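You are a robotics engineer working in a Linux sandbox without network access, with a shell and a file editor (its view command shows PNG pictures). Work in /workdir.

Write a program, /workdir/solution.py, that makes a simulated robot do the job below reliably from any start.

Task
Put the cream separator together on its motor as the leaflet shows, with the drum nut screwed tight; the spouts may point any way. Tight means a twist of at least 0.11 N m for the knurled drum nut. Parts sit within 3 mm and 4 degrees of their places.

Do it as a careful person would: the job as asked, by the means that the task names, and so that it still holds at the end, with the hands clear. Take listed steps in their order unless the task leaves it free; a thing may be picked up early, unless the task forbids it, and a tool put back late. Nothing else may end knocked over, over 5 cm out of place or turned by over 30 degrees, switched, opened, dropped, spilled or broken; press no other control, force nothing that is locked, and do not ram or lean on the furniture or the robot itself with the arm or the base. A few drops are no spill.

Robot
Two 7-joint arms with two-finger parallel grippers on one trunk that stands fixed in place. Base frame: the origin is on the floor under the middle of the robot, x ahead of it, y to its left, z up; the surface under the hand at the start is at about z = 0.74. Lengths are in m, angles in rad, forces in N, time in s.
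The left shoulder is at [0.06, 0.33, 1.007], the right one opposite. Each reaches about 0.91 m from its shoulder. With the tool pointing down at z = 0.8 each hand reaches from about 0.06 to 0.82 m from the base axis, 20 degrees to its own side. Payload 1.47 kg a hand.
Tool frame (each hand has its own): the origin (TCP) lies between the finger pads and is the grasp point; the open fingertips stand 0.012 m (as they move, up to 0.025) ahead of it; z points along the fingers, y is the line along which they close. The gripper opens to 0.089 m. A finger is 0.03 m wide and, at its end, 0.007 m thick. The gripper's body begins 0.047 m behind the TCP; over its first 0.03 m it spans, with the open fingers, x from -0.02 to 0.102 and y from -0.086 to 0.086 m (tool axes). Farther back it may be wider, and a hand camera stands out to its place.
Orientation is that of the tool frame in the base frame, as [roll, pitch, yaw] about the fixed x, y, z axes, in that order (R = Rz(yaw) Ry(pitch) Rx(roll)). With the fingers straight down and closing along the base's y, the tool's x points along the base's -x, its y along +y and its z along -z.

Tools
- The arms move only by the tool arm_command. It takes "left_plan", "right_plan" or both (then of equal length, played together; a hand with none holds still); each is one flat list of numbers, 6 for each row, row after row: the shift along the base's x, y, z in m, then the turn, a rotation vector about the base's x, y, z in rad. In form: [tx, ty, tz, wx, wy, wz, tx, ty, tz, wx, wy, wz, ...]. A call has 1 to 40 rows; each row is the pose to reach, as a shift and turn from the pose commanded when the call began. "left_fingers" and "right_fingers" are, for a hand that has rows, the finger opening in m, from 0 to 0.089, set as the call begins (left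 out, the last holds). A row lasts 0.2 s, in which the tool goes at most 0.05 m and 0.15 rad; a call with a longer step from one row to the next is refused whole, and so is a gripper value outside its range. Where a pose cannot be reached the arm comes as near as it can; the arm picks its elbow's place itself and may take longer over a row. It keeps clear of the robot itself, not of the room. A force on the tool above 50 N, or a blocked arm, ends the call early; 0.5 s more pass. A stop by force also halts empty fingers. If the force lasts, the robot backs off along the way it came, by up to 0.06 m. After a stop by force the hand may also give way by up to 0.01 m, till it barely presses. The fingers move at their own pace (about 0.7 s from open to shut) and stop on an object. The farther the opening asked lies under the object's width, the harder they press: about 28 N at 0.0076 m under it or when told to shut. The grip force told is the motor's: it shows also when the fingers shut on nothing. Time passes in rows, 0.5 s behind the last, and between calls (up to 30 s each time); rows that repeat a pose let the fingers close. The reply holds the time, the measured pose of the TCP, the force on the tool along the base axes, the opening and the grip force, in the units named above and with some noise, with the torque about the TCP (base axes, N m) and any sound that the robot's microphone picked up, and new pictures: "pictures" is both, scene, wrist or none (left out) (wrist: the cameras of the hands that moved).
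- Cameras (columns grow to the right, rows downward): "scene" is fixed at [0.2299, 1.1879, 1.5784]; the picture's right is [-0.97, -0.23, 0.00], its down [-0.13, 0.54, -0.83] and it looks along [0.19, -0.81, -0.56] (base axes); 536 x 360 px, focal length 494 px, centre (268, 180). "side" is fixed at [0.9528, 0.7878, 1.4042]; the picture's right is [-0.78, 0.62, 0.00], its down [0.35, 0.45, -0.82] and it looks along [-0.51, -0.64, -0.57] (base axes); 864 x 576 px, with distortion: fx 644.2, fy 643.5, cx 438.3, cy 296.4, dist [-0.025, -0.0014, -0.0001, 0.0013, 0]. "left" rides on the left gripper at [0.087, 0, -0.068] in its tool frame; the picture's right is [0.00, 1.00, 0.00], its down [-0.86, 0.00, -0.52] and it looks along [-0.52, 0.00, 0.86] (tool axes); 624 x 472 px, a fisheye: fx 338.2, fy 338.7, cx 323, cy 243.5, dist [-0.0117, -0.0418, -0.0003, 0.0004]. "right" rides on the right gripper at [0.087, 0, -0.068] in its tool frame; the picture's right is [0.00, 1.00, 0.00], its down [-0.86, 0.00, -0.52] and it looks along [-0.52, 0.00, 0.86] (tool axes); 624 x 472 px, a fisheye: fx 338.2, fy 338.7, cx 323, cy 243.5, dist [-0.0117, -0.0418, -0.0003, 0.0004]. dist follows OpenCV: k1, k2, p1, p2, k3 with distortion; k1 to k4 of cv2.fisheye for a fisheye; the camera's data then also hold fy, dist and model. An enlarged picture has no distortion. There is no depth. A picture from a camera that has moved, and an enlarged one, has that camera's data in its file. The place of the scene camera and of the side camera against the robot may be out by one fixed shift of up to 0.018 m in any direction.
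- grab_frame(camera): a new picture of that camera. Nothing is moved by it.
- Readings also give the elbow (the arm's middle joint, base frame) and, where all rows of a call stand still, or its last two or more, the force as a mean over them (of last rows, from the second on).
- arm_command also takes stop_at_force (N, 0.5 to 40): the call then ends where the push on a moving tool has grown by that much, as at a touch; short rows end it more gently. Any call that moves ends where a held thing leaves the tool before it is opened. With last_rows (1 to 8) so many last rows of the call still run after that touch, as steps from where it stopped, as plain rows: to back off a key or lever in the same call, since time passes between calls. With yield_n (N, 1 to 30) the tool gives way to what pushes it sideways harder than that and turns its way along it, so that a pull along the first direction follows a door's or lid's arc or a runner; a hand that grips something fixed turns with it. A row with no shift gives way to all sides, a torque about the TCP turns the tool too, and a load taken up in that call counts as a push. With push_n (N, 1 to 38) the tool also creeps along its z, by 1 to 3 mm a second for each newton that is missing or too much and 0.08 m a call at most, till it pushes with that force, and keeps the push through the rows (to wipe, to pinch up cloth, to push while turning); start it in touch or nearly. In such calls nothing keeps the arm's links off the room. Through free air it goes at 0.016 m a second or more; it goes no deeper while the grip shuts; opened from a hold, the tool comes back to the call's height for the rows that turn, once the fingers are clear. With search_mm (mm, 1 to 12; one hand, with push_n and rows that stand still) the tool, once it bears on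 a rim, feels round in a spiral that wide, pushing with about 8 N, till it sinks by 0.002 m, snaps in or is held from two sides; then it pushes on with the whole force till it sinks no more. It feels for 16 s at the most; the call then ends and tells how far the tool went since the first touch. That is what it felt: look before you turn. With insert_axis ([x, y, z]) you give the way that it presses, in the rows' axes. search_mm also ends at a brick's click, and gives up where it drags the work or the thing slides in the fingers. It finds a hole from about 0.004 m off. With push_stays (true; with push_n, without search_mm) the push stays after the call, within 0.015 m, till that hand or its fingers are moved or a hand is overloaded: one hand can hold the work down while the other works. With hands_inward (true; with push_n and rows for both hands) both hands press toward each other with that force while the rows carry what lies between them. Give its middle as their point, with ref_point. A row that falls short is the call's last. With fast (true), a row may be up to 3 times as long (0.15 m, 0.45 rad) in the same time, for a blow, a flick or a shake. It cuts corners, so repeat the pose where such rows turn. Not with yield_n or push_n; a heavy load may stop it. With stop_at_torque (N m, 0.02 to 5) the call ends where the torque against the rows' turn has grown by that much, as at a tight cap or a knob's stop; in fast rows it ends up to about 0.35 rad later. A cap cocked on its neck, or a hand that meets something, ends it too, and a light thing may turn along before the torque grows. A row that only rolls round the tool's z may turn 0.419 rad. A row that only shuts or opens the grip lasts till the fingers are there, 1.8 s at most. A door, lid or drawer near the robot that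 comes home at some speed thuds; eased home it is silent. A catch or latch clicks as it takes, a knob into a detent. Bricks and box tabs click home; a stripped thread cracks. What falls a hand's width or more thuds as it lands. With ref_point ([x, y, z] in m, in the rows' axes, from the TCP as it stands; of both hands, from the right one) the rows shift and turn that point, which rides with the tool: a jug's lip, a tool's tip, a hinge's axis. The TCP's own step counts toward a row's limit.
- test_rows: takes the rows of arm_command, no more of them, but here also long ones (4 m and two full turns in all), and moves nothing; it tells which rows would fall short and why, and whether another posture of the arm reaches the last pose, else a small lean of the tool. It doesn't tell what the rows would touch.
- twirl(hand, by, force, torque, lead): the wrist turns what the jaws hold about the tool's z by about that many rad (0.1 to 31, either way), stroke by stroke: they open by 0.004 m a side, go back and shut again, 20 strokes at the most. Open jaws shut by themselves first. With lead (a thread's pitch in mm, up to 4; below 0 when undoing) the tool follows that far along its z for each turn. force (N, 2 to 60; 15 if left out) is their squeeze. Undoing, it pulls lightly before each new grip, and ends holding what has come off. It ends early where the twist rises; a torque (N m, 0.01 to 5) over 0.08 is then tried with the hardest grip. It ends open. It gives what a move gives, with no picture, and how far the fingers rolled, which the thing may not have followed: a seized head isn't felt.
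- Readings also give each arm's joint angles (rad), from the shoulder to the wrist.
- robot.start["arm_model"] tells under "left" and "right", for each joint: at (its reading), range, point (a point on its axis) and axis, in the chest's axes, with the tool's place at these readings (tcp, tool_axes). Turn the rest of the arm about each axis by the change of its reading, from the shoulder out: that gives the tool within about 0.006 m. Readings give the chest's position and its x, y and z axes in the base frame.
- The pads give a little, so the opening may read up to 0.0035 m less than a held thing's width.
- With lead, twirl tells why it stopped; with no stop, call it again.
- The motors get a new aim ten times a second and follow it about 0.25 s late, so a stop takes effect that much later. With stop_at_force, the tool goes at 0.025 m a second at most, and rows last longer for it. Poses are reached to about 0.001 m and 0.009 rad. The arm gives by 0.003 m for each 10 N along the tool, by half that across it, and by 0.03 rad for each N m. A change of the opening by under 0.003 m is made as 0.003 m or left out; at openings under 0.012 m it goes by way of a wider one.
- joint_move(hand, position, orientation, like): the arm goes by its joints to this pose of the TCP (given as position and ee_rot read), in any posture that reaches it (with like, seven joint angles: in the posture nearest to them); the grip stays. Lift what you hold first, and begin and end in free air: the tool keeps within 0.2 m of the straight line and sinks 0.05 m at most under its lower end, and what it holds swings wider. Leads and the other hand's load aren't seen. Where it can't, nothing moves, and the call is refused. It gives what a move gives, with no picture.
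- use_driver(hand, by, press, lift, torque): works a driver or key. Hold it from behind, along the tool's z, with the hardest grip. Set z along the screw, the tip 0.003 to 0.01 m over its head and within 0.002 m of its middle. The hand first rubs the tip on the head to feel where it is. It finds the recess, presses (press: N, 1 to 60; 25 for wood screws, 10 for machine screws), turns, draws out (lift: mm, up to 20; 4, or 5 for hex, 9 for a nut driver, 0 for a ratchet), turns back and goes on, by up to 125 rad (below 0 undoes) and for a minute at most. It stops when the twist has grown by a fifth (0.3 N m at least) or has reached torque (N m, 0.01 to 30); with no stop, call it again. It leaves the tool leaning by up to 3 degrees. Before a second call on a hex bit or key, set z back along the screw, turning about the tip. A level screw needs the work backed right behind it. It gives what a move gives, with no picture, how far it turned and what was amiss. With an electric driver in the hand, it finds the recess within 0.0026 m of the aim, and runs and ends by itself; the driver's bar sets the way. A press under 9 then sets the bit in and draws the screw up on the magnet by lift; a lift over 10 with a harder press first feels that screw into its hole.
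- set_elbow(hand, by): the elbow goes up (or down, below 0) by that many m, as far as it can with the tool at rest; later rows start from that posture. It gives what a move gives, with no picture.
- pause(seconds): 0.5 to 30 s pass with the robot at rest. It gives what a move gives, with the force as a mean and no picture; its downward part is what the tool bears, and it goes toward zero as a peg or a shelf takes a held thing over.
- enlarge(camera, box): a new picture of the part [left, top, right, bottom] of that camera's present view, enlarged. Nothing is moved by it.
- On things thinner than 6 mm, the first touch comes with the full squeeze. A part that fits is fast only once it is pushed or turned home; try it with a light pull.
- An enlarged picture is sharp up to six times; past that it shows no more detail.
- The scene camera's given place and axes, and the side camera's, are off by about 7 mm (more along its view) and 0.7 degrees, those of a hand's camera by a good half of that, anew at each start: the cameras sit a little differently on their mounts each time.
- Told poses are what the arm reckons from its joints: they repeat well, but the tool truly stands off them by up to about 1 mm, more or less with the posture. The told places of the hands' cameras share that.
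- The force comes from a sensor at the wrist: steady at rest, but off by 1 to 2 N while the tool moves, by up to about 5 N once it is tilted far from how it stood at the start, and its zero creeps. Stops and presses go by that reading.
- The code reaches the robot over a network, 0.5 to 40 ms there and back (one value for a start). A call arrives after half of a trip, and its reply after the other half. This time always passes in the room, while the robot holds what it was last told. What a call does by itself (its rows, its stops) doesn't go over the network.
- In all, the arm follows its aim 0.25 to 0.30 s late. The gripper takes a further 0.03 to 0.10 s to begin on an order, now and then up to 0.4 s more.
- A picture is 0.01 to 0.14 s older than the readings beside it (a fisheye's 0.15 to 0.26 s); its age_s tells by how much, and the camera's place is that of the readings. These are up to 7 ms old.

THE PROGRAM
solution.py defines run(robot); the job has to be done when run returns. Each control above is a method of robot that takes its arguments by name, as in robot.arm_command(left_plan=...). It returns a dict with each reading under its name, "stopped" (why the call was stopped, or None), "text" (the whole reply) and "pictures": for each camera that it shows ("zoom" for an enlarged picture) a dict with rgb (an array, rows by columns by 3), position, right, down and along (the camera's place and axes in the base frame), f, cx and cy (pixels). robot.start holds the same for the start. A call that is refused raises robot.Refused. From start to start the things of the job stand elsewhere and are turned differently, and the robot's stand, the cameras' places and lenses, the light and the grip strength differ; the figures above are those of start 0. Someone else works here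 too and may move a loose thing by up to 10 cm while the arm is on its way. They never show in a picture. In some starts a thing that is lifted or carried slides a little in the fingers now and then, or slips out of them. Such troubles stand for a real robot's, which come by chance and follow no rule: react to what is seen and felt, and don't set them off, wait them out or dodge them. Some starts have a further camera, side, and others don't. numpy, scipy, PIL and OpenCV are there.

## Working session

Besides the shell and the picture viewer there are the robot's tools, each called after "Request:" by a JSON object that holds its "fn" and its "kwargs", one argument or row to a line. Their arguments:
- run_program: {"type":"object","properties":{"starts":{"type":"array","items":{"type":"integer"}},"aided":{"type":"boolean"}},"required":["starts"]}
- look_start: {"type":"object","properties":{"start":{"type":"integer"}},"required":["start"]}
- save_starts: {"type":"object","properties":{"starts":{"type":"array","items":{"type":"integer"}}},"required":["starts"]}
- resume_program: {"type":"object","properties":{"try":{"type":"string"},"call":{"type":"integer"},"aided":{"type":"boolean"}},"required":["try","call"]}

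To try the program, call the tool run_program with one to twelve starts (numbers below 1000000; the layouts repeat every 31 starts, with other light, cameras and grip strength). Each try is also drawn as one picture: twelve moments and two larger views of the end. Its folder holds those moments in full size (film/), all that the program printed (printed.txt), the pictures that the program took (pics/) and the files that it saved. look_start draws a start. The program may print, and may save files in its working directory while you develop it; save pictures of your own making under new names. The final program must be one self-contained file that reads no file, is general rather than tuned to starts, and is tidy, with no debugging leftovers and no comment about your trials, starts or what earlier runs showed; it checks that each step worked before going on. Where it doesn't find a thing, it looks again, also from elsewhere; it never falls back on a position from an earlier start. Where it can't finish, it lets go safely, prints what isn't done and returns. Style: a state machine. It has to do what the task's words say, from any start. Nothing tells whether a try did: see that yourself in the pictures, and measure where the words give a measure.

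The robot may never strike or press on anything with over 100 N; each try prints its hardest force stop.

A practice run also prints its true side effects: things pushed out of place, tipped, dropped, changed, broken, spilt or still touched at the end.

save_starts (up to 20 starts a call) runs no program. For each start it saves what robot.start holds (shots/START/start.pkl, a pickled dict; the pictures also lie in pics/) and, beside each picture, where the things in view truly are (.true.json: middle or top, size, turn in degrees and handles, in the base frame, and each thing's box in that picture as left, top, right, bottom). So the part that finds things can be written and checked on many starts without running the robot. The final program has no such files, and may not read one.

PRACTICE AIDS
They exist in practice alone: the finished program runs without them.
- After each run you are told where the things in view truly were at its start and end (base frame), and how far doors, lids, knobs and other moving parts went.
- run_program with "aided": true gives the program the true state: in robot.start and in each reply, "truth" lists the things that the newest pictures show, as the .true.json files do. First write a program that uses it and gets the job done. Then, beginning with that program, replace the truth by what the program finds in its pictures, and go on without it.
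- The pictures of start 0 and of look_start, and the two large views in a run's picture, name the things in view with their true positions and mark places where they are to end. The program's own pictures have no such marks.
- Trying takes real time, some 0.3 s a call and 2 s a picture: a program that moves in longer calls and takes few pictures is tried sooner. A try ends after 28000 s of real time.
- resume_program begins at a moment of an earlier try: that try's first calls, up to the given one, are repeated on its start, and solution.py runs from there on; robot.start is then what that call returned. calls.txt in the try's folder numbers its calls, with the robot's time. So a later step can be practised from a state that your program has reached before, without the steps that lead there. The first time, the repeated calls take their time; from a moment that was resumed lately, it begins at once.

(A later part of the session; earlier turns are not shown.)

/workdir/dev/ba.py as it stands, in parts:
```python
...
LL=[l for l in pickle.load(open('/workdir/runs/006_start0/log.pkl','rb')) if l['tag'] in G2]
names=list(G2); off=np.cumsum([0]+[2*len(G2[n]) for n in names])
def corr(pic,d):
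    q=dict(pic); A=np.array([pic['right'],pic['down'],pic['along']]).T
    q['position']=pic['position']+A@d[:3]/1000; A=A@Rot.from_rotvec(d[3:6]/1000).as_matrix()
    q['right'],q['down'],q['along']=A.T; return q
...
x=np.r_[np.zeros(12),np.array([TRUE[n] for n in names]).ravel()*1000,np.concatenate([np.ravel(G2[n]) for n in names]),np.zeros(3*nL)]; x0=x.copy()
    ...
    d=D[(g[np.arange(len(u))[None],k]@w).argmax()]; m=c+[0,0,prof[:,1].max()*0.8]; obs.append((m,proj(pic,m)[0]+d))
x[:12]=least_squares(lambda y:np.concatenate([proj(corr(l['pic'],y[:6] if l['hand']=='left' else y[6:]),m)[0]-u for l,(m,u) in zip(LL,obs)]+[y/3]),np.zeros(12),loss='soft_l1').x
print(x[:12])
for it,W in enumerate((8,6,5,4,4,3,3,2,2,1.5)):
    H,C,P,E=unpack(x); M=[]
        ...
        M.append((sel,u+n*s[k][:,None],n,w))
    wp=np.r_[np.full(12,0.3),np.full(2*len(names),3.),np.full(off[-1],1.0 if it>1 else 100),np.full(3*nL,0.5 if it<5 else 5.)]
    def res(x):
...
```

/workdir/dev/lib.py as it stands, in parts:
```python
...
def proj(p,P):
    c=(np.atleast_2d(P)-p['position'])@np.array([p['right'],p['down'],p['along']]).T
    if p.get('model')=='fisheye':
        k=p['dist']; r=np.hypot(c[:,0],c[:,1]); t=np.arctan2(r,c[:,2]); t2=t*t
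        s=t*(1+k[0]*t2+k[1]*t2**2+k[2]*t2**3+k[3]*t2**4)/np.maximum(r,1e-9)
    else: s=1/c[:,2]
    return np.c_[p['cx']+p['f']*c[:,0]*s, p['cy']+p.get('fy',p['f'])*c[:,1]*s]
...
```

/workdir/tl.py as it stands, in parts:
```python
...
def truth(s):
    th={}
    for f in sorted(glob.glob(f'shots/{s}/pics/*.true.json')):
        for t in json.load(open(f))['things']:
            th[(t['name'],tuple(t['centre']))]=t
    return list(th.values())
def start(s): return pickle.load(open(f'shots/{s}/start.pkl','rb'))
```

View /workdir/pics/o.png

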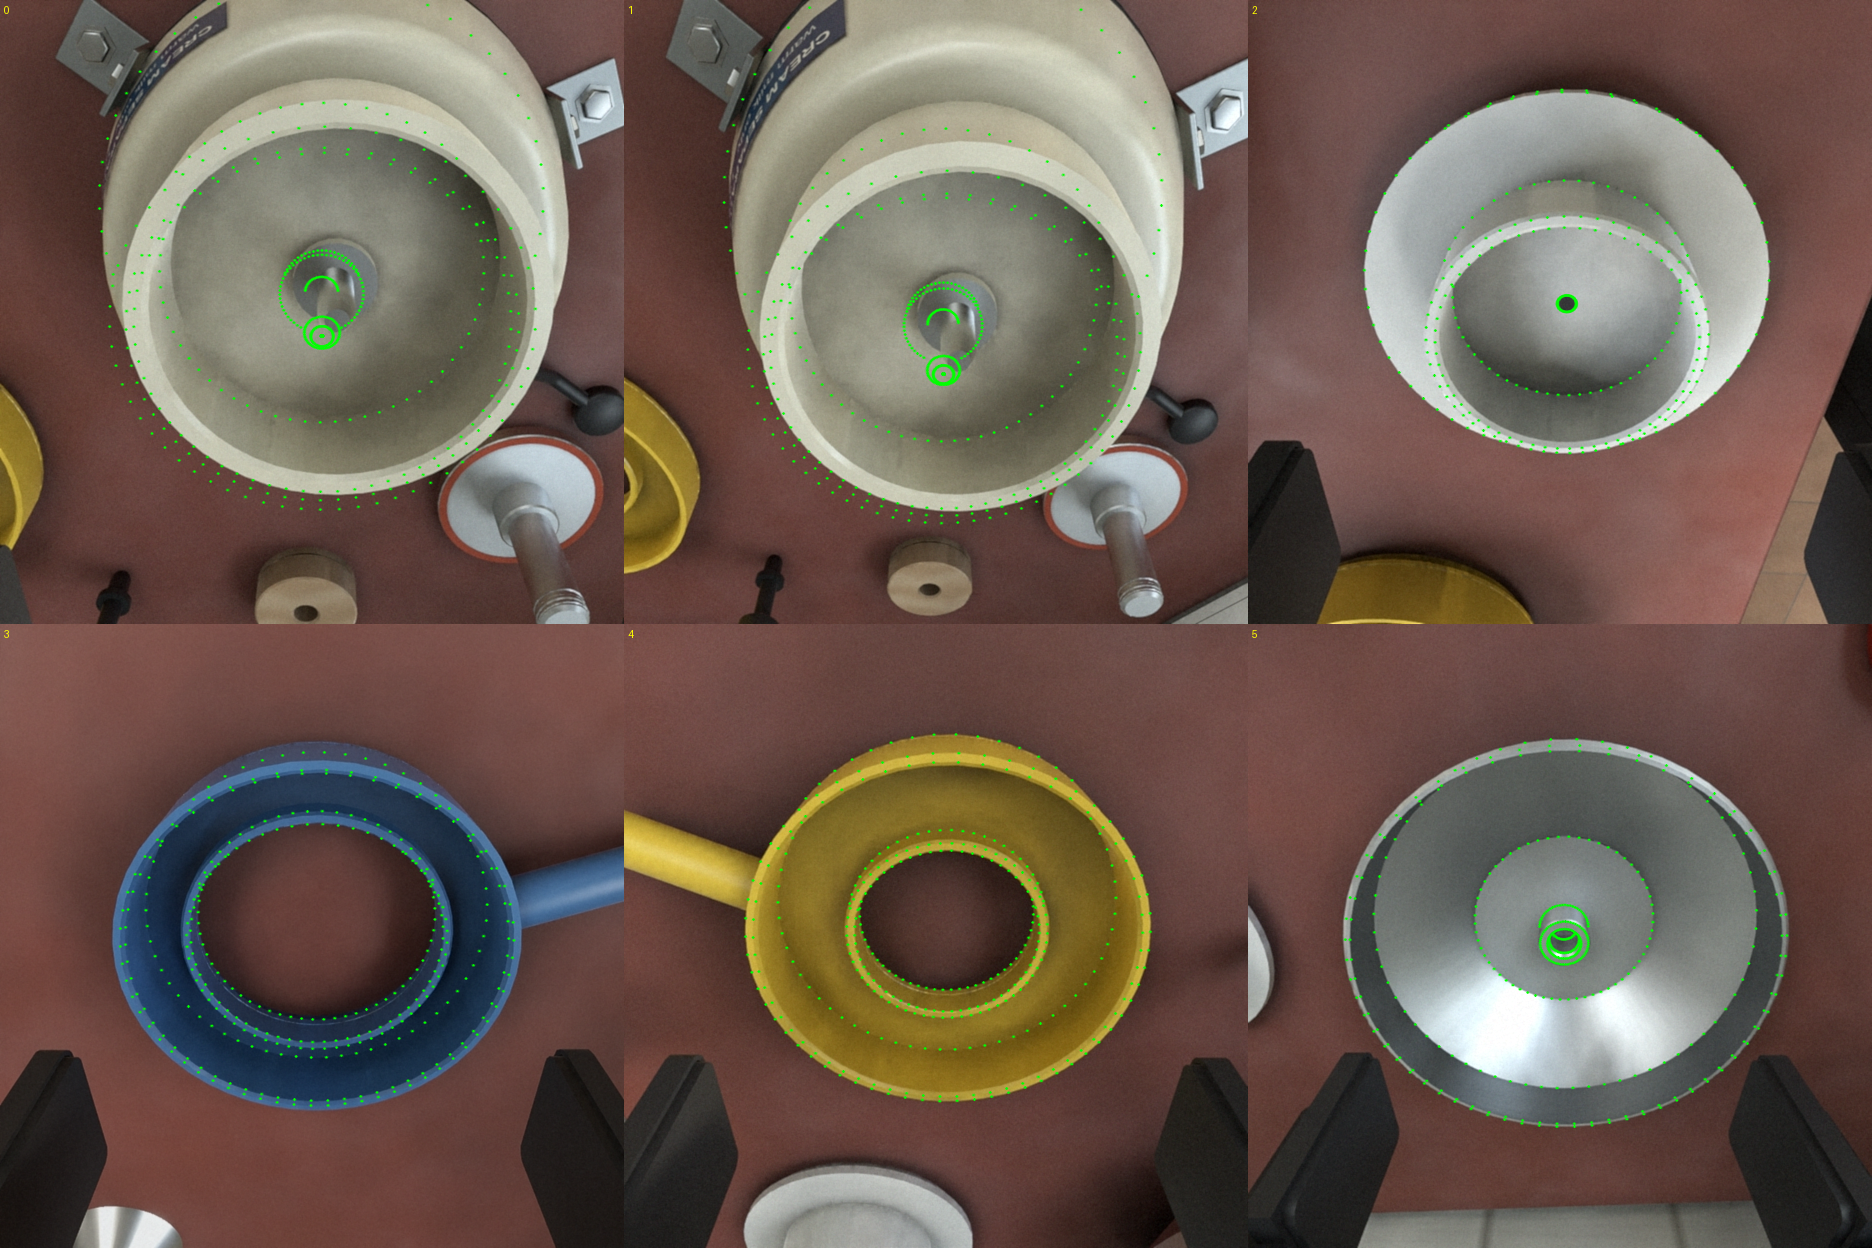

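```bash
cd /workdir; python3 - <<'E'
s=open('dev/ba.py').read()
a=s.index("x[:12]=least_squares"); b=s.index("print(x[:12])")
s=s[:a]+"""y=least_squares(lambda y:np.concatenate([proj(corr(l['pic'],y[:6] if l['hand']=='left' else y[6:12]),m+(np.r_[y[12:14],0]/1000 if l['tag']=='motor' else 0))[0]-u for l,(m,u) in zip(LL,obs)]+[y/5]),np.zeros(14),loss='soft_l1',f_scale=3).x
x[:12]=y[:12]; i=12+2*names.index('motor'); x[i:i+2]+=y[12:]; x0[i:i+2]=x[i:i+2]; print(y[12:])
"""+s[b:]
s=s.replace("(8,6,5,4,4,3,3,2,2,1.5)","(10,8,8,6,5,4,4,3,3,2,2,1.5,1.5)").replace("1.0 if it>1 else 100","1.0 if it>3 else 100").replace("0.5 if it<5","0.5 if it<4")
open('dev/ba.py','w').write(s)
E
time python3 dev/ba.py
```

```text
[-0.32  5.08]
[ -0.28  -0.68  -1.59 -10.85   2.13   9.63  -1.91   0.62   6.26  -5.6    1.59  -7.18]
{'left': array([ 0.78,  1.51,  3.78,  2.21, -2.68,  6.97]), 'right': array([ -2.54,   0.49,   5.68,  -6.09,   3.64, -10.12])}
cone [-0.7 -0.1] [(30.2, -0.3), (12.0, 16.5), (12.1, 22.7), (11.7, 23.7), (9.9, 24.2), (9.5, 23.4), (9.5, 15.5)]
       [[-0.1, 0.0, -0.0], [-0.1, 0.1, 0.0], [-0.1, -0.2, -0.1]]
hood [-0.8 -0.5] [(35.3, -1.6), (35.7, 29.3), (15.5, 49.2), (15.5, 56.2), (14.8, 57.4), (10.6, 57.4), (9.6, 56.4), (9.6, 48.5)]
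       [[-0.3, -0.0, 0.1], [-0.1, 0.1, -0.1], [0.1, -0.2, 0.0]]
nut [-0.8 -0.2] [(15.4, 0.5), (15.5, 12.3), (14.8, 13.5), (9.8, 12.3), (9.4, 11.7), (8.9, 2.0)]
       [[0.1, -0.0, -0.1], [-0.2, 0.1, -0.0], [-0.2, -0.1, 0.1]]
base [1.  0.8] [(35.8, 1.0), (36.1, 8.1), (32.2, 8.9), (12.4, 9.4), (12.5, 24.5), (11.7, 25.2), (8.9, 25.1), (9.3, 74.0), (7.5, 76.2), (0.0, 75.7)]
       [[0.0, -0.1, 0.3], [0.2, 0.1, -0.2], [0.1, 0.2, 0.1]]
skim [-0.4 -0.6] [(58.2, 6.2), (58.3, 32.0), (55.1, 30.7), (55.2, 8.9), (40.2, 10.2), (41.4, 19.1), (39.1, 18.6), (39.2, 5.7)]
       [[-0.2, 0.0, 0.2], [-0.1, -0.1, -0.2], [0.1, -0.1, -0.1]]
cream [ 0.9 -0. ] [(58.0, 6.5), (58.1, 32.4), (56.0, 32.3), (55.0, 9.3), (32.1, 10.2), (31.3, 19.4), (28.9, 19.0), (29.0, 6.4)]
       [[0.2, -0.1, 0.1], [0.0, -0.0, 0.0], [0.1, 0.2, 0.0]]
chamber [ 0.9 -0. ] [(58.1, 5.3), (58.3, 9.9), (36.9, 10.8), (36.2, 34.1), (33.7, 34.8), (33.1, 11.1), (2.8, 10.1)]
       [[0.1, -0.1, 0.3], [-0.1, 0.0, -0.2], [0.4, 0.1, 0.0]]
float [0.8 0.2] [(28.4, 2.3), (28.5, 12.5), (27.0, 14.0), (0.0, 13.0)]
       [[0.1, -0.1, 0.2], [0.2, 0.0, -0.1], [0.0, 0.2, 0.1]]
hopper [0.8 0.4] [(75.6, 35.7), (75.1, 58.8), (73.8, 58.3), (73.9, 37.2), (40.1, 10.0), (11.0, 10.6), (10.1, 26.2), (7.0, 26.5), (6.5, 22.4), (6.1, 10.3)]
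       [[0.0, -0.0, 0.3], [-0.1, 0.1, -0.1], [0.4, 0.0, -0.1]]
motor [-0.4  5.2] [(77.9, 10.8), (53.0, 61.4), (53.0, 93.0), (47.6, 94.3), (46.9, 91.3), (46.9, 61.0), (11.7, 60.3), (12.4, 62.9), (5.0, 64.8), (5.1, 83.5), (3.2, 88.8), (0.0, 89.0)]
       [[1.0, 0.2, -0.1], [1.0, 0.3, -0.2], [1.3, 0.7, -0.1], [1.2, 0.2, -0.1], [1.1, 0.8, 0.1], [1.1, -0.0, -0.0], [1.4, 0.2, 0.3], [1.0, 0.4, -0.1], [1.1, 0.4, -0.2], [-1.4, -0.7, -0.1], [-0.9, -0.6, -0.1], [-1.3, -0.1, 0.1], [-1.9, -0.3, -0.0], [-1.6, -0.5, 0.2], [-0.7, -0.0, 0.0], [-1.5, -0.9, -0.3], [0.1, 0.7, 0.4], [-0.9, -0.7, 0.0]]
real	0m59.636s
user	1m4.829s
sys	0m3.594s
```

```bash
cd /workdir
cat > dev/p1_vision.py <<'E'
"""Puts the cream separator together on its motor, in the order of the leaflet.

Every part is a body of revolution.  The hand cameras find the parts by the
edges of their profiles, and a state machine picks, carries, seats and checks
them one by one.  Lengths are in metres and angles in radians unless marked.
"""
from dataclasses import dataclass

import cv2
import numpy as np
from scipy import ndimage
from scipy.spatial.transform import Rotation

MM = 0.001
TABLE = 0.74
UP = np.array([0.0, 0.0, 1.0])


def unit(v):
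    return v / np.linalg.norm(v, axis=-1, keepdims=True)


def turn(vector):
    return Rotation.from_rotvec(vector).as_matrix()


def heading(angle):
    return np.array([np.cos(angle), np.sin(angle), 0.0])


def apart(a, b):
    """Distance of two points as seen from above."""
    return float(np.hypot(a[0] - b[0], a[1] - b[1]))


def grid(*axes):
    return np.stack(np.meshgrid(*axes, indexing="ij"), -1).reshape(-1, len(axes))


def span(reach, step):
    n = int(np.ceil(reach / step - 1e-9))
    return np.arange(-n, n + 1) * step


# ------------------------------------------------------------------ shapes

class Shape:
    """A body of revolution.  The profile, as (radius, height) in mm, runs up
    the outside and down the inside; `soft` names its corners that are round."""

    def __init__(self, name, profile, soft=(), tint=None):
        self.name, self.soft, self.tint = name, soft, tint
        self.profile = np.array(profile, float) * MM
        self.radius, self.height = self.profile.max(0)
        step = np.diff(self.profile, axis=0)
        self.normals = unit(np.c_[step[:, 1], -step[:, 0]])

    def outline(self, eye, spacing):
        """Points and tangents of the edges seen from `eye`, in its own frame."""
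        points, tangents = [], []
        far, toward = np.hypot(eye[0], eye[1]) + 1e-9, np.arctan2(eye[1], eye[0])
        for i, (r, z) in enumerate(self.profile):
            a = np.linspace(0, 2 * np.pi, int(2 * np.pi * r / spacing), endpoint=False) + i
            if i in self.soft:
                before, after = (n[0] * (far * np.cos(a - toward) - r) + n[1] * (eye[2] - z)
                                 for n in (self.normals[i - 1], self.normals[i]))
                a = a[before * after < 0]
            points.append(np.c_[r * np.cos(a), r * np.sin(a), np.full(len(a), z)])
            tangents.append(np.c_[-np.sin(a), np.cos(a), np.zeros(len(a))])
        for low, high, n in zip(self.profile, self.profile[1:], self.normals):
            count = int(np.linalg.norm(high - low) / spacing)
            if n[0] < 0.1 or count == 0:
                continue
            grazing = (n[0] * low[0] - n[1] * (eye[2] - low[1])) / (n[0] * far)
            if abs(grazing) < 1:
                r, z = (low + np.outer((np.arange(count) + 0.5) / count, high - low)).T
                for a in toward + np.arccos(grazing) * np.array([1, -1]):
                    points.append(np.outer(r, heading(a)) + np.outer(z, UP))
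                    along = unit((high - low)[0] * heading(a) + (high - low)[1] * UP)
                    tangents.append(np.tile(along, (count, 1)))
        points, tangents = np.vstack(points), np.vstack(tangents)
        seen = ~self.hides(points, eye)
        return points[seen], tangents[seen]

    def hides(self, points, eye):
        """Which of the points this body hides from `eye`, in its own frame."""
        d = unit(eye - points)
        hidden = np.zeros(len(points), bool)
        for (r1, z1), (r2, z2) in zip(self.profile, self.profile[1:]):
            if z1 == z2:
                t = (z1 - points[:, 2]) / (d[:, 2] + 1e-12)
                r = np.hypot(*(points[:, :2] + t[:, None] * d[:, :2]).T)
                hidden |= (t > 0.4 * MM) & (r > min(r1, r2)) & (r < max(r1, r2))
                continue
            slope = (r2 - r1) / (z2 - z1)
            r = r1 + slope * (points[:, 2] - z1)
            a = d[:, 0] ** 2 + d[:, 1] ** 2 - (slope * d[:, 2]) ** 2 + 1e-12
            b = (points[:, :2] * d[:, :2]).sum(1) - r * slope * d[:, 2]
            square = b * b - a * ((points[:, :2] ** 2).sum(1) - r * r)
            for sign in (1, -1):
                t = (sign * np.sqrt(np.maximum(square, 0)) - b) / a
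                z = points[:, 2] + t * d[:, 2]
                hidden |= (square > 0) & (t > 0.4 * MM) & (z > min(z1, z2)) & (z < max(z1, z2))
        return hidden

    def skin(self, count=16):
        """Points spread over the faces, in its own frame."""
        area = (self.profile[:-1, 0] + self.profile[1:, 0]) \
            * np.linalg.norm(np.diff(self.profile, axis=0), axis=1)
        total = np.r_[0, np.cumsum(area)]
        share = (np.arange(count * count) + 0.5) / count ** 2 * total[-1]
        r, z = (np.interp(share, total, column) for column in self.profile.T)
        a = np.arange(len(r)) * 2.4
        return np.c_[r * np.cos(a), r * np.sin(a), z]


MOTOR = Shape("motor", [
    (79, 0), (79, 6), (78, 10), (71, 48), (68, 56), (62, 60), (53, 61), (53, 94), (48.4, 94),
    (46.9, 91.6), (46.9, 60), (12.4, 60), (12.4, 63), (5, 63), (5, 85), (3.1, 89), (0, 89)],
    soft=(1, 2, 3, 4, 5, 14), tint="pale")
BASE = Shape("drum base", [
    (0, 0), (36, 0), (36, 7.6), (32.1, 8.6), (12.5, 8.6), (12.5, 24), (11.7, 24.8), (9, 24.8),
    (9, 73.8), (7.5, 75.7), (0, 75.7)], soft=(7,), tint="steel")
CONE = Shape("drum cone", [
    (12, 15.5), (30.4, 0), (12.6, 17.2), (12.6, 23), (11.9, 24), (10.5, 24), (9.5, 23),
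    (9.5, 15.4)], tint="steel")
HOOD = Shape("drum hood", [
    (35.6, 0), (35.6, 29.2), (15.5, 49), (15.5, 56), (14.8, 57.1), (10.6, 57.1), (9.6, 56.1),
    (9.6, 48.3)], tint="steel")
NUT = Shape("drum nut", [
    (15.5, 0), (15.5, 12), (14.8, 13.1), (10.3, 13.1), (9.4, 12.1), (9.4, 1)], tint="brass")
SKIM = Shape("skim milk spout", [
    (58.2, 6), (58.2, 32), (56.1, 32), (55.1, 30.6), (55.1, 9), (41.3, 9), (41.3, 19), (39.1, 19),
    (39.1, 6)], tint="blue")
CREAM = Shape("cream spout", [
    (58.2, 6), (58.2, 32), (56.1, 32), (55.1, 30.6), (55.1, 9), (31.3, 9), (31.3, 19), (29, 19),
    (29, 6)], tint="yellow")
CHAMBER = Shape("float chamber", [
    (58.1, 6), (58.1, 9.4), (36.2, 9.4), (36.2, 34), (33.8, 34), (33, 32.8), (33, 9.6),
    (2.8, 9.6)], tint="pale")
FLOAT = Shape("float", [(0, 0), (28.5, 0), (28.5, 11.7), (27, 13.2), (0, 13.2)], tint="red")
HOPPER = Shape("milk hopper", [
    (41, 7), (75.1, 35.5), (75.1, 58), (73.8, 58), (73.8, 36.6), (40, 9.6), (10.6, 9.6),
    (10.6, 25.6), (7, 25.6), (5.6, 24), (5.6, 10)], tint="steel")
PLUG = Shape("hopper plug", [
    (0, 0), (3.2, 0), (4.8, 2.5), (4.8, 14), (8, 14), (8, 17.3), (4.4, 17.3), (4.4, 45.5),
    (9, 45.5), (11, 47.5), (11, 61), (10.2, 63), (8.2, 64), (0, 64)],
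    soft=(1, 2, 3, 6, 7, 8, 9, 10, 11, 12), tint="black")
BLOCK = Shape("round block", [
    (24, 0), (24, 19), (23.2, 20), (6.7, 20), (5.7, 19), (5.7, 5)], tint="wood")


@dataclass(eq=False)
class Body:
    """A shape somewhere: `foot` is the lower end of its axis."""
    shape: Shape
    foot: np.ndarray
    axis: np.ndarray = None
    score: float = 0.0
    pipe: float = None

    def __post_init__(self):
        self.foot = np.array(self.foot, float)
        self.axis = UP if self.axis is None else unit(np.array(self.axis, float))

    @property
    def frame(self):
        x = unit(np.cross(np.eye(3)[np.argmin(np.abs(self.axis))], self.axis))
        return np.c_[x, np.cross(self.axis, x), self.axis]

    @property
    def tilt(self):
        return float(np.arccos(np.clip(self.axis[2], -1, 1)))

    def at(self, height):
        return self.foot + self.axis * height

    def moved(self, shift, twist=np.zeros(3), pivot=np.zeros(3)):
        rotation = turn(twist)
        return Body(self.shape, pivot + shift + rotation @ (self.foot - pivot),
                    rotation @ self.axis, self.score, self.pipe)

    def outline(self, eye, spacing):
        frame = self.frame
        points, tangents = self.shape.outline((eye - self.foot) @ frame, spacing)
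        return self.foot + points @ frame.T, tangents @ frame.T

    def hides(self, points, eye):
        frame = self.frame
        return self.shape.hides((points - self.foot) @ frame, (eye - self.foot) @ frame)

    def rings(self, count=24):
        a = np.linspace(0, 2 * np.pi, count, endpoint=False)
        own = [np.c_[r * np.cos(a), r * np.sin(a), np.full(count, z)] for r, z in self.shape.profile]
        return self.foot + np.vstack(own) @ self.frame.T


# ------------------------------------------------------------------ pictures

def fingertip(opening):
    """How far the fingertips stand ahead of the TCP."""
    return np.sqrt(0.055 ** 2 - (opening / 2 - 0.0085) ** 2) - 0.0297


def hand_boxes(opening):
    """Corners (low, high) in the tool frame of what a hand's camera sees of the hand."""
    w, tip = opening / 2, fingertip(opening)
    boxes = [((-0.03, -0.055, -0.15), (0.03, 0.055, -0.046))]
    for x, near, far, back, front in ((0.017, -0.001, 0.009, 0.042, -0.001),
                                      (0.011, 0.0, 0.017, 0.042, 0.007),
                                      (0.016, -0.01, 0.045, 0.11, 0.038)):
        boxes.append(((-x, w + near, tip - back), (x, w + far, tip - front)))
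        boxes.append(((-x, -w - far, tip - back), (x, -w - near, tip - front)))
    return np.array(boxes)


class View:
    """A picture from a hand's camera.  `mount` corrects the told place of the
    camera: a shift and a turn in the camera's own axes."""
    BINS = 8

    def __init__(self, picture, tool, opening, mount):
        self.picture, self.tool, self.opening = picture, tool, opening
        self.f, self.fy = picture["f"], picture.get("fy", picture["f"])
        self.middle = np.array([picture["cx"], picture["cy"]])
        self.fisheye = picture["dist"] if picture.get("model") == "fisheye" else None
        self.remount(mount)
        self.rgb = picture["rgb"]
        self.size = np.array(self.rgb.shape[1::-1])
        self.tone = cv2.GaussianBlur(np.sqrt(self.rgb.astype(np.float32) + 4), (0, 0), 0.7)
        self.dx, self.dy = (cv2.Sobel(self.tone, cv2.CV_32F, i, 1 - i) / 8 for i in (1, 0))
        self.grain = 0.02 + float(np.median(np.linalg.norm(self.dx, axis=2)))
        self.maps = {}

    def remount(self, mount):
        axes = np.array([self.picture[k] for k in ("right", "down", "along")], float).T
        self.eye = self.picture["position"] + axes @ mount[:3]
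        self.axes = axes @ turn(mount[3:])

    def project(self, points):
        c = (np.atleast_2d(points) - self.eye) @ self.axes
        if self.fisheye is None:
            scale = 1 / np.maximum(c[:, 2], 1e-3)
        else:
            r = np.hypot(c[:, 0], c[:, 1]) + 1e-9
            t = np.arctan2(r, c[:, 2])
            bent = t * np.polyval([*self.fisheye[::-1], 1], t * t)
            scale = np.where(t < 1.25, bent, 10) / r
        return self.middle + c[:, :2] * scale[:, None] * [self.f, self.fy]

    def pixel(self, point):
        """How much a pixel covers at a point."""
        return np.linalg.norm(point - self.eye) / self.f

    def shows(self, points, pixels):
        """Which points lie in the picture and are not behind the hand."""
        good = ((pixels > 3) & (pixels < self.size - 4)).all(1)
        if self.fisheye is not None:
            good &= np.linalg.norm(pixels - self.middle, axis=1) < 0.92 * self.f
        position, axes = self.tool
        eye = (self.eye - position) @ axes
        rays = (points - position) @ axes - eye + 1e-12
        for box in hand_boxes(self.opening):
            t = (box[:, None] - eye) / rays
            enter, leave = t.min(0).max(1), t.max(0).min(1)
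            good &= ~((enter < leave) & (enter < 1) & (leave > 0))
        return good

    def edges(self, body, spacing, others=()):
        """The body's visible edge points, their pixels and their normals there,
        and what share of its outline they are."""
        points, tangents = body.outline(self.eye, spacing)
        pixels = self.project(points)
        along = unit(self.project(points + 0.1 * MM * tangents) - pixels + 1e-12)
        good = self.shows(points, pixels)
        for other in others:
            good &= ~other.hides(points, self.eye)
        normals = np.c_[-along[:, 1], along[:, 0]]
        return points[good], pixels[good], normals[good], good.sum() / max(len(good), 1)

    def edge_maps(self, slack):
        """For each direction, how much an edge across it lies within `slack` pixels."""
        slack = int(round(slack))
        if 0 not in self.maps:
            angles = np.arange(self.BINS) * np.pi / self.BINS
            slopes = [np.linalg.norm(self.dx * np.cos(a) + self.dy * np.sin(a), axis=2)
                      .astype(np.float32) for a in angles]
            maps = []
            for k, slope in enumerate(slopes):
                crest = slope - 0.6 * slopes[k - self.BINS // 2] \
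                    - 0.5 * cv2.blur(slope, (9, 9)) - 0.5 * self.grain
                crest = np.maximum(crest, 0)
                maps.append(crest / (crest + 1.5 * self.grain))
            self.maps[0] = np.array(maps, np.float32)
        if slack not in self.maps:
            disc = cv2.getStructuringElement(cv2.MORPH_ELLIPSE, (2 * slack + 1,) * 2)
            self.maps[slack] = np.array([
                cv2.blur(cv2.dilate(m, disc), (slack | 1,) * 2) for m in self.maps[0]])
        return self.maps[slack]

    def match(self, pixels, normals, slack):
        """Edge strength at pixels (..., n, 2) whose edges have these normals (n, 2)."""
        bins = np.round(np.arctan2(normals[:, 1], normals[:, 0]) / np.pi * self.BINS).astype(int)
        u = np.clip((pixels + 0.5).astype(np.int32), 0, self.size - 1)
        return self.edge_maps(slack)[bins % self.BINS, u[..., 1], u[..., 0]]

    def nearest_edges(self, pixels, normals, width):
        """How far along each normal the likeliest edge lies, and how sure that is."""
        s = span(2 * width + 1.5, 0.5)
        along = np.c_[normals[:, 1], -normals[:, 0]]
        line = 0
        for k in (-1.5, 0, 1.5):
            q = ((pixels + k * along)[:, None] + s[:, None] * normals[:, None]).astype(np.float32)
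            line = line + cv2.remap(self.tone, q[..., 0], q[..., 1], cv2.INTER_LINEAR,
                                    borderMode=cv2.BORDER_REPLICATE) / 3
        slope = np.linalg.norm(line[:, 4:] - line[:, :-4], axis=2) / 2
        before, here, after, s = slope[:, :-2], slope[:, 1:-1], slope[:, 2:], s[3:-3]
        peak = np.maximum(here - self.grain, 0) * ((here > before) & (here >= after))
        sure = peak / (peak + 3 * self.grain) * np.exp(-0.5 * (s / width) ** 2)
        best = (np.arange(len(pixels)), sure.argmax(1))
        bend = np.maximum(2 * here[best] - before[best] - after[best], 1e-6)
        return s[best[1]] + np.clip(0.25 * (after[best] - before[best]) / bend, -0.25, 0.25), sure[best]

    def colours(self, points):
        u = np.clip((self.project(points) + 0.5).astype(int), 0, self.size - 1)
        return self.rgb[u[:, 1], u[:, 0]].astype(float)

    def cover(self, bodies):
        """The pixels that the bodies take up."""
        mask = np.zeros(self.rgb.shape[:2], np.uint8)
        for body in bodies:
            pixels = np.clip(self.project(body.rings()), -4000, 4000)
            cv2.fillConvexPoly(mask, cv2.convexHull(pixels.astype(np.int32)), 1)
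        return mask


# ------------------------------------------------------------------ finding and fitting

def flow(view, points, moves, pivot):
    """Pixel motion (n, 2, k) of the points for each of the moves (k, 6)."""
    here, tiny = view.project(points), 1e-3
    return np.stack([(view.project(points + tiny * (m[:3] + np.cross(m[3:], points - pivot))) - here)
                     / tiny for m in moves], -1)


def rate(view, body, others=()):
    """How well the picture bears out the body (0 to 1), and how much of it is in view."""
    pixel = view.pixel(body.foot)
    _, pixels, normals, share = view.edges(body, max(3 * pixel, 1 * MM), others)
    if len(pixels) < 8:
        return 0.0, 0.0
    return float(view.match(pixels, normals, 1).mean()), share


def scan(view, body, moves, amounts, step, pivot, others=()):
    """The body, moved by those of the amounts (m, k) of the moves (k, 6) that fit best."""
    spacing = max(body.shape.radius / 14, 2 * view.pixel(body.foot))
    points, pixels, normals, _ = view.edges(body, spacing, others)
    if len(points) < 8:
        return body
    motion = flow(view, points, moves, pivot).astype(np.float32)
    slack = max(0.55 * step / view.pixel(body.foot), 1)
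    scores = np.concatenate([
        view.match(pixels + np.einsum("nik,mk->mni", motion, batch), normals, slack).mean(1)
        for batch in np.array_split(amounts, len(amounts) // 1000 + 1)])
    best = amounts[scores.argmax()] @ moves
    return body.moved(best[:3], best[3:], pivot)


def refine(view, body, moves, pivot, others=(), widths=(3, 2, 1.5, 1.2, 1)):
    """Pulls the body's edges onto those of the picture.  Each of the moves (k, 6)
    is as large as the pose may be expected to be off in that way."""
    total = np.zeros(len(moves))
    for width in widths:
        spacing = max(3 * view.pixel(body.foot), 0.7 * MM)
        points, pixels, normals, _ = view.edges(body, spacing, others)
        if len(points) < 8:
            break
        gaps, sure = view.nearest_edges(pixels, normals, width)
        slopes = np.einsum("nik,ni->nk", flow(view, points, moves, pivot), normals)
        step = np.zeros(len(moves))
        for _ in range(3):
            weight = 0.1 * sure / (1 + ((gaps - slopes @ step) / (0.6 * width)) ** 2)
            step = np.linalg.solve(slopes.T @ (slopes * weight[:, None]) + np.eye(len(moves)),
                                   slopes.T @ (gaps * weight) - total)
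        total += step
        body = body.moved(*np.split(step @ moves, 2), pivot)
    body = body.moved(np.zeros(3))
    body.score = rate(view, body, others)[0]
    return body


def locate(view, body, reach, others=(), rise=0.7 * MM, lean=0.0):
    """The standing body near where it is expected, to within `reach` sideways."""
    moves, pivot = np.eye(6), body.at(body.shape.height / 2)
    while reach > 1.5 * view.pixel(body.foot):
        step = max(reach / 10, view.pixel(body.foot))
        body = scan(view, body, moves[:2], grid(span(reach, step), span(reach, step)),
                    step, pivot, others)
        reach = 2.5 * step if reach > 10 * view.pixel(body.foot) else 0
    doubt = np.array([3 * MM, 3 * MM, rise, lean, lean, 0])
    return refine(view, body, (moves * doubt[:, None])[doubt > 0], body.at(body.shape.height / 2), others)


def sweep(views, body, corner, count, known):
    """Scores of the body when set down at each point of a grid on the table."""
    step, tile = 2.5 * MM, 24
    offsets = (grid(np.arange(tile), np.arange(tile)) - (tile - 1) / 2) * step
    sums, weights = np.zeros((2, count[0] * tile, count[1] * tile))
    for view in views:
        free = 1 - view.cover(known)
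        score, weight = np.zeros((2,) + sums.shape)
        for i, j in np.ndindex(*count):
            middle = corner + (np.array([i, j]) * tile + (tile - 1) / 2) * step
            there = body.moved(np.r_[middle - body.foot[:2], 0])
            pixel = view.pixel(there.foot)
            around = view.project(there.foot)[0]
            if pixel > 2.2 * MM or (around < -40).any() or (around > view.size + 40).any():
                continue
            points, tangents = there.outline(view.eye, max(body.shape.radius / 5, 3 * MM))
            pixels = view.project(points)
            along = unit(view.project(points + 0.1 * MM * tangents) - pixels + 1e-12)
            motion = flow(view, points, np.eye(6)[:2], there.foot)
            spots = pixels + np.einsum("nik,mk->mni", motion, offsets)
            u = np.clip((spots + 0.5).astype(np.int32), 0, view.size - 1)
            good = (free * open_pixels(view))[u[..., 1], u[..., 0]]
            strength = view.match(spots, np.c_[-along[:, 1], along[:, 0]], max(1.3 * MM / pixel, 1))
            cell = np.s_[i * tile:(i + 1) * tile, j * tile:(j + 1) * tile]
            share = good.mean(1)
            score[cell] = ((strength * good).mean(1) / np.maximum(share, 0.7)).reshape(tile, tile)
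            weight[cell] = (share ** 3 * (MM / pixel) ** 3).reshape(tile, tile)
        sums += ndimage.maximum_filter(score, 3) * weight
        weights += weight
    return sums / np.maximum(weights, 0.1), step


def open_pixels(view):
    """The pixels that look past the hand."""
    if "open" not in view.maps:
        mask = np.zeros(view.rgb.shape[:2], np.uint8)
        mask[3:-3, 3:-3] = 1
        if view.fisheye is not None:
            rows, columns = np.indices(mask.shape)
            mask[np.hypot(columns - view.middle[0], rows - view.middle[1]) > 0.92 * view.f] = 0
        position, axes = view.tool
        for box in hand_boxes(view.opening):
            points = grid(*np.linspace(*box, 6).T) @ axes.T + position
            points = points[unit(points - view.eye) @ view.axes[:, 2] > 0.35]
            if len(points) > 2:
                cv2.fillConvexPoly(mask, cv2.convexHull(view.project(points).astype(np.int32)), 0)
        view.maps["open"] = mask
    return view.maps["open"]
E
cat > dev/t_sweep.py <<'E'
import sys,time; sys.path.insert(0,'/workdir/dev'); sys.path.insert(0,'/workdir')
from p1_vision import *; from tl import *
NAMES={'drum base':BASE,'drum cone':CONE,'drum hood':HOOD,'skim milk spout':SKIM,'cream spout':CREAM,'float chamber':CHAMBER,'float':FLOAT,'milk hopper':HOPPER,'hopper plug':PLUG,'knurled drum nut':NUT,'round block':BLOCK}
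def tbodies(T):
    o=[]
    for t in T:
        if t['name'] not in NAMES: continue
        c=np.array(t['centre'][:2]); b=Body(NAMES[t['name']],[0,0,t['foot_top_z'][0]])
        if 'spout' in t['name']:
            a=np.radians(t['yaw']); c=c-np.array([np.cos(a),np.sin(a)])*(t['size'][0]-0.117)/2; b.pipe=a
        b.foot[:2]=c; o.append(b)
    return o
def sviews(s):
    st=start(s); return [View(st['pictures'][h],(np.array(st[h+'_position']),Rotation.from_euler('xyz',st[h+'_ee_rot']).as_matrix()),st[h+'_opening'],np.zeros(6)) for h in ('left','right')]
if __name__=='__main__':
  for s in map(int,sys.argv[1:]):
    V=sviews(s); T=tbodies(truth(s)); known=[]; t0=time.time(); line=[]
    for sh in (MOTOR,HOPPER,SKIM,CREAM,CHAMBER,BASE,HOOD,CONE,FLOAT,BLOCK,NUT,PLUG):
        corner=np.array([0.2,-0.62]); S,step=sweep(V,Body(sh,[0,0,TABLE]),corner,(12,22),known)
        if known: S[int((known[0].foot[0]+0.26-0.2)/step):]=0
        o=[]
        for k in range(4 if sh is CONE else 2):
            i=np.array(np.unravel_index(S.argmax(),S.shape)); p=corner+i*step; sc=S.max(); r=int(sh.radius/step)+4
            S[max(0,i[0]-r):i[0]+r,max(0,i[1]-r):i[1]+r]=0
            ok=any(apart(p,b.foot)<0.015 for b in T if b.shape is sh)
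            o.append('%.2f%s'%(sc,'*' if ok else ''))
            if sh is MOTOR and k==0: known.append(Body(sh,[*p,TABLE])); o.append(str(p.round(3)))
        known+=[b for b in T if b.shape is sh]
        line.append(sh.name.split()[-1][:5]+' '+' '.join(o))
    print(s,'%.0fs'%(time.time()-t0),' | '.join(line))
E
export OMP_NUM_THREADS=1; python3 dev/t_sweep.py 0 1 2 3 4 5
```

```text
0 20s motor 0.80 [0.582 0.025] 0.55 | hoppe 0.77* 0.39 | spout 0.85* 0.61 | spout 0.80* 0.63 | chamb 0.80* 0.57 | base 0.79* 0.47 | hood 0.84* 0.44 | cone 0.81* 0.79* 0.78* 0.66 | float 0.80* 0.67 | block 0.83* 0.51 | nut 0.87* 0.72 | plug 0.76* 0.55
1 22s motor 0.78 [ 0.582 -0.025] 0.42 | hoppe 0.84* 0.40 | spout 0.67 0.53 | spout 0.85* 0.58 | chamb 0.84* 0.54 | base 0.78* 0.51 | hood 0.84* 0.53 | cone 0.87* 0.86* 0.83* 0.70 | float 0.88* 0.62 | block 0.85* 0.65 | nut 0.84* 0.72 | plug 0.81* 0.61
2 23s motor 0.71 [ 0.582 -0.025] 0.42 | hoppe 0.82* 0.43 | spout 0.89* 0.67 | spout 0.81* 0.57 | chamb 0.82* 0.53 | base 0.82* 0.50 | hood 0.86* 0.48 | cone 0.88* 0.86* 0.84* 0.70 | float 0.74* 0.61 | block 0.87* 0.47 | nut 0.90* 0.69 | plug 0.74* 0.60
3 21s motor 0.84 [0.585 0.128] 0.38 | hoppe 0.84* 0.44 | spout 0.65 0.57 | spout 0.85* 0.60 | chamb 0.83* 0.52 | base 0.79* 0.47 | hood 0.83* 0.59 | cone 0.84* 0.79* 0.77* 0.65 | float 0.79* 0.65 | block 0.88* 0.54 | nut 0.91* 0.62 | plug 0.84* 0.59
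4 19s motor 0.85 [0.535 0.075] 0.43 | hoppe 0.85* 0.42 | spout 0.64 0.63 | spout 0.86* 0.65 | chamb 0.82* 0.56 | base 0.79* 0.56 | hood 0.89* 0.53 | cone 0.84* 0.81* 0.81* 0.63 | float 0.89* 0.60 | block 0.83 0.49 | nut 0.85* 0.71 | plug 0.79* 0.66
5 16s motor 0.81 [ 0.585 -0.022] 0.46 | hoppe 0.85* 0.42 | spout 0.77* 0.67 | spout 0.86* 0.62 | chamb 0.84* 0.59 | base 0.77* 0.61 | hood 0.90* 0.48 | cone 0.84* 0.80* 0.74* 0.68 | float 0.91* 0.71 | block 0.87 0.51 | nut 0.89* 0.74 | plug 0.78* 0.54
```

```bash
cd /workdir; cat > dev/t_col.py <<'E'
from t_sweep import *
import collections
np.set_printoptions(precision=2,suppress=True,linewidth=200)
D=collections.defaultdict(list); rng=np.random.default_rng(0)
for s in range(32):
    T=tbodies(truth(s)); 
    for v in sviews(s):
        S,step=sweep([v],Body(MOTOR,[0,0,TABLE]),np.array([0.38,-0.15]),(5,7),[]); m=Body(MOTOR,[*(np.array([0.38,-0.15])+step*np.array(np.unravel_index(S.argmax(),S.shape))),TABLE])
        def col(b):
            P=b.foot+b.shape.skin()@b.frame.T; g=v.shows(P,v.project(P))&~b.hides(P,v.eye)
            if g.sum()<20: return None
            if b is not m and m.hides(P,v.eye).mean()>0.1: return None
            c=v.colours(P[g])+4; return np.median(np.c_[np.log(c[:,0]/c[:,1]),np.log(c[:,2]/c[:,1]),np.log(c.max(1))],0)
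        for b in T+[m]:
            if rate(v,b)[1]<0.8 or v.pixel(b.foot)>0.0018: continue
            b2=locate(v,b,0.012) if b is not m else m; c=col(b2)
            a=np.arange(40)*0.157; P=b2.foot+np.c_[np.cos(a),np.sin(a),0*a]*(b.shape.radius+0.02); t=v.colours(P)+4; t=np.median(np.c_[np.log(t[:,0]/t[:,1]),np.log(t[:,2]/t[:,1]),np.log(t.max(1))],0)
            if c is not None: D[b.shape.name].append(np.r_[c,c[2]-t[2],c[0]-t[0]]); D['table'].append(np.r_[t,0,0])
for k,v in D.items():
    v=np.array(v); print('%-16s'%k,len(v),*[np.percentile(v[:,i],[0,5,50,95,100]) for i in range(5)])
E
export OMP_NUM_THREADS=1; cd /workdir; PYTHONPATH=dev python3 dev/t_col.py
```

```text
Traceback (most recent call last):
  File "/workdir/dev/t_col.py", line 1, in <module>
    from t_sweep import *
  File "/workdir/dev/t_sweep.py", line 2, in <module>
    from p1_vision import *; from tl import *
    ^^^^^^^^^^^^^^^^^^^^^^^
  File "/workdir/dev/p1_vision.py", line 9, in <module>
    import cv2
ModuleNotFoundError: No module named 'cv2'
```

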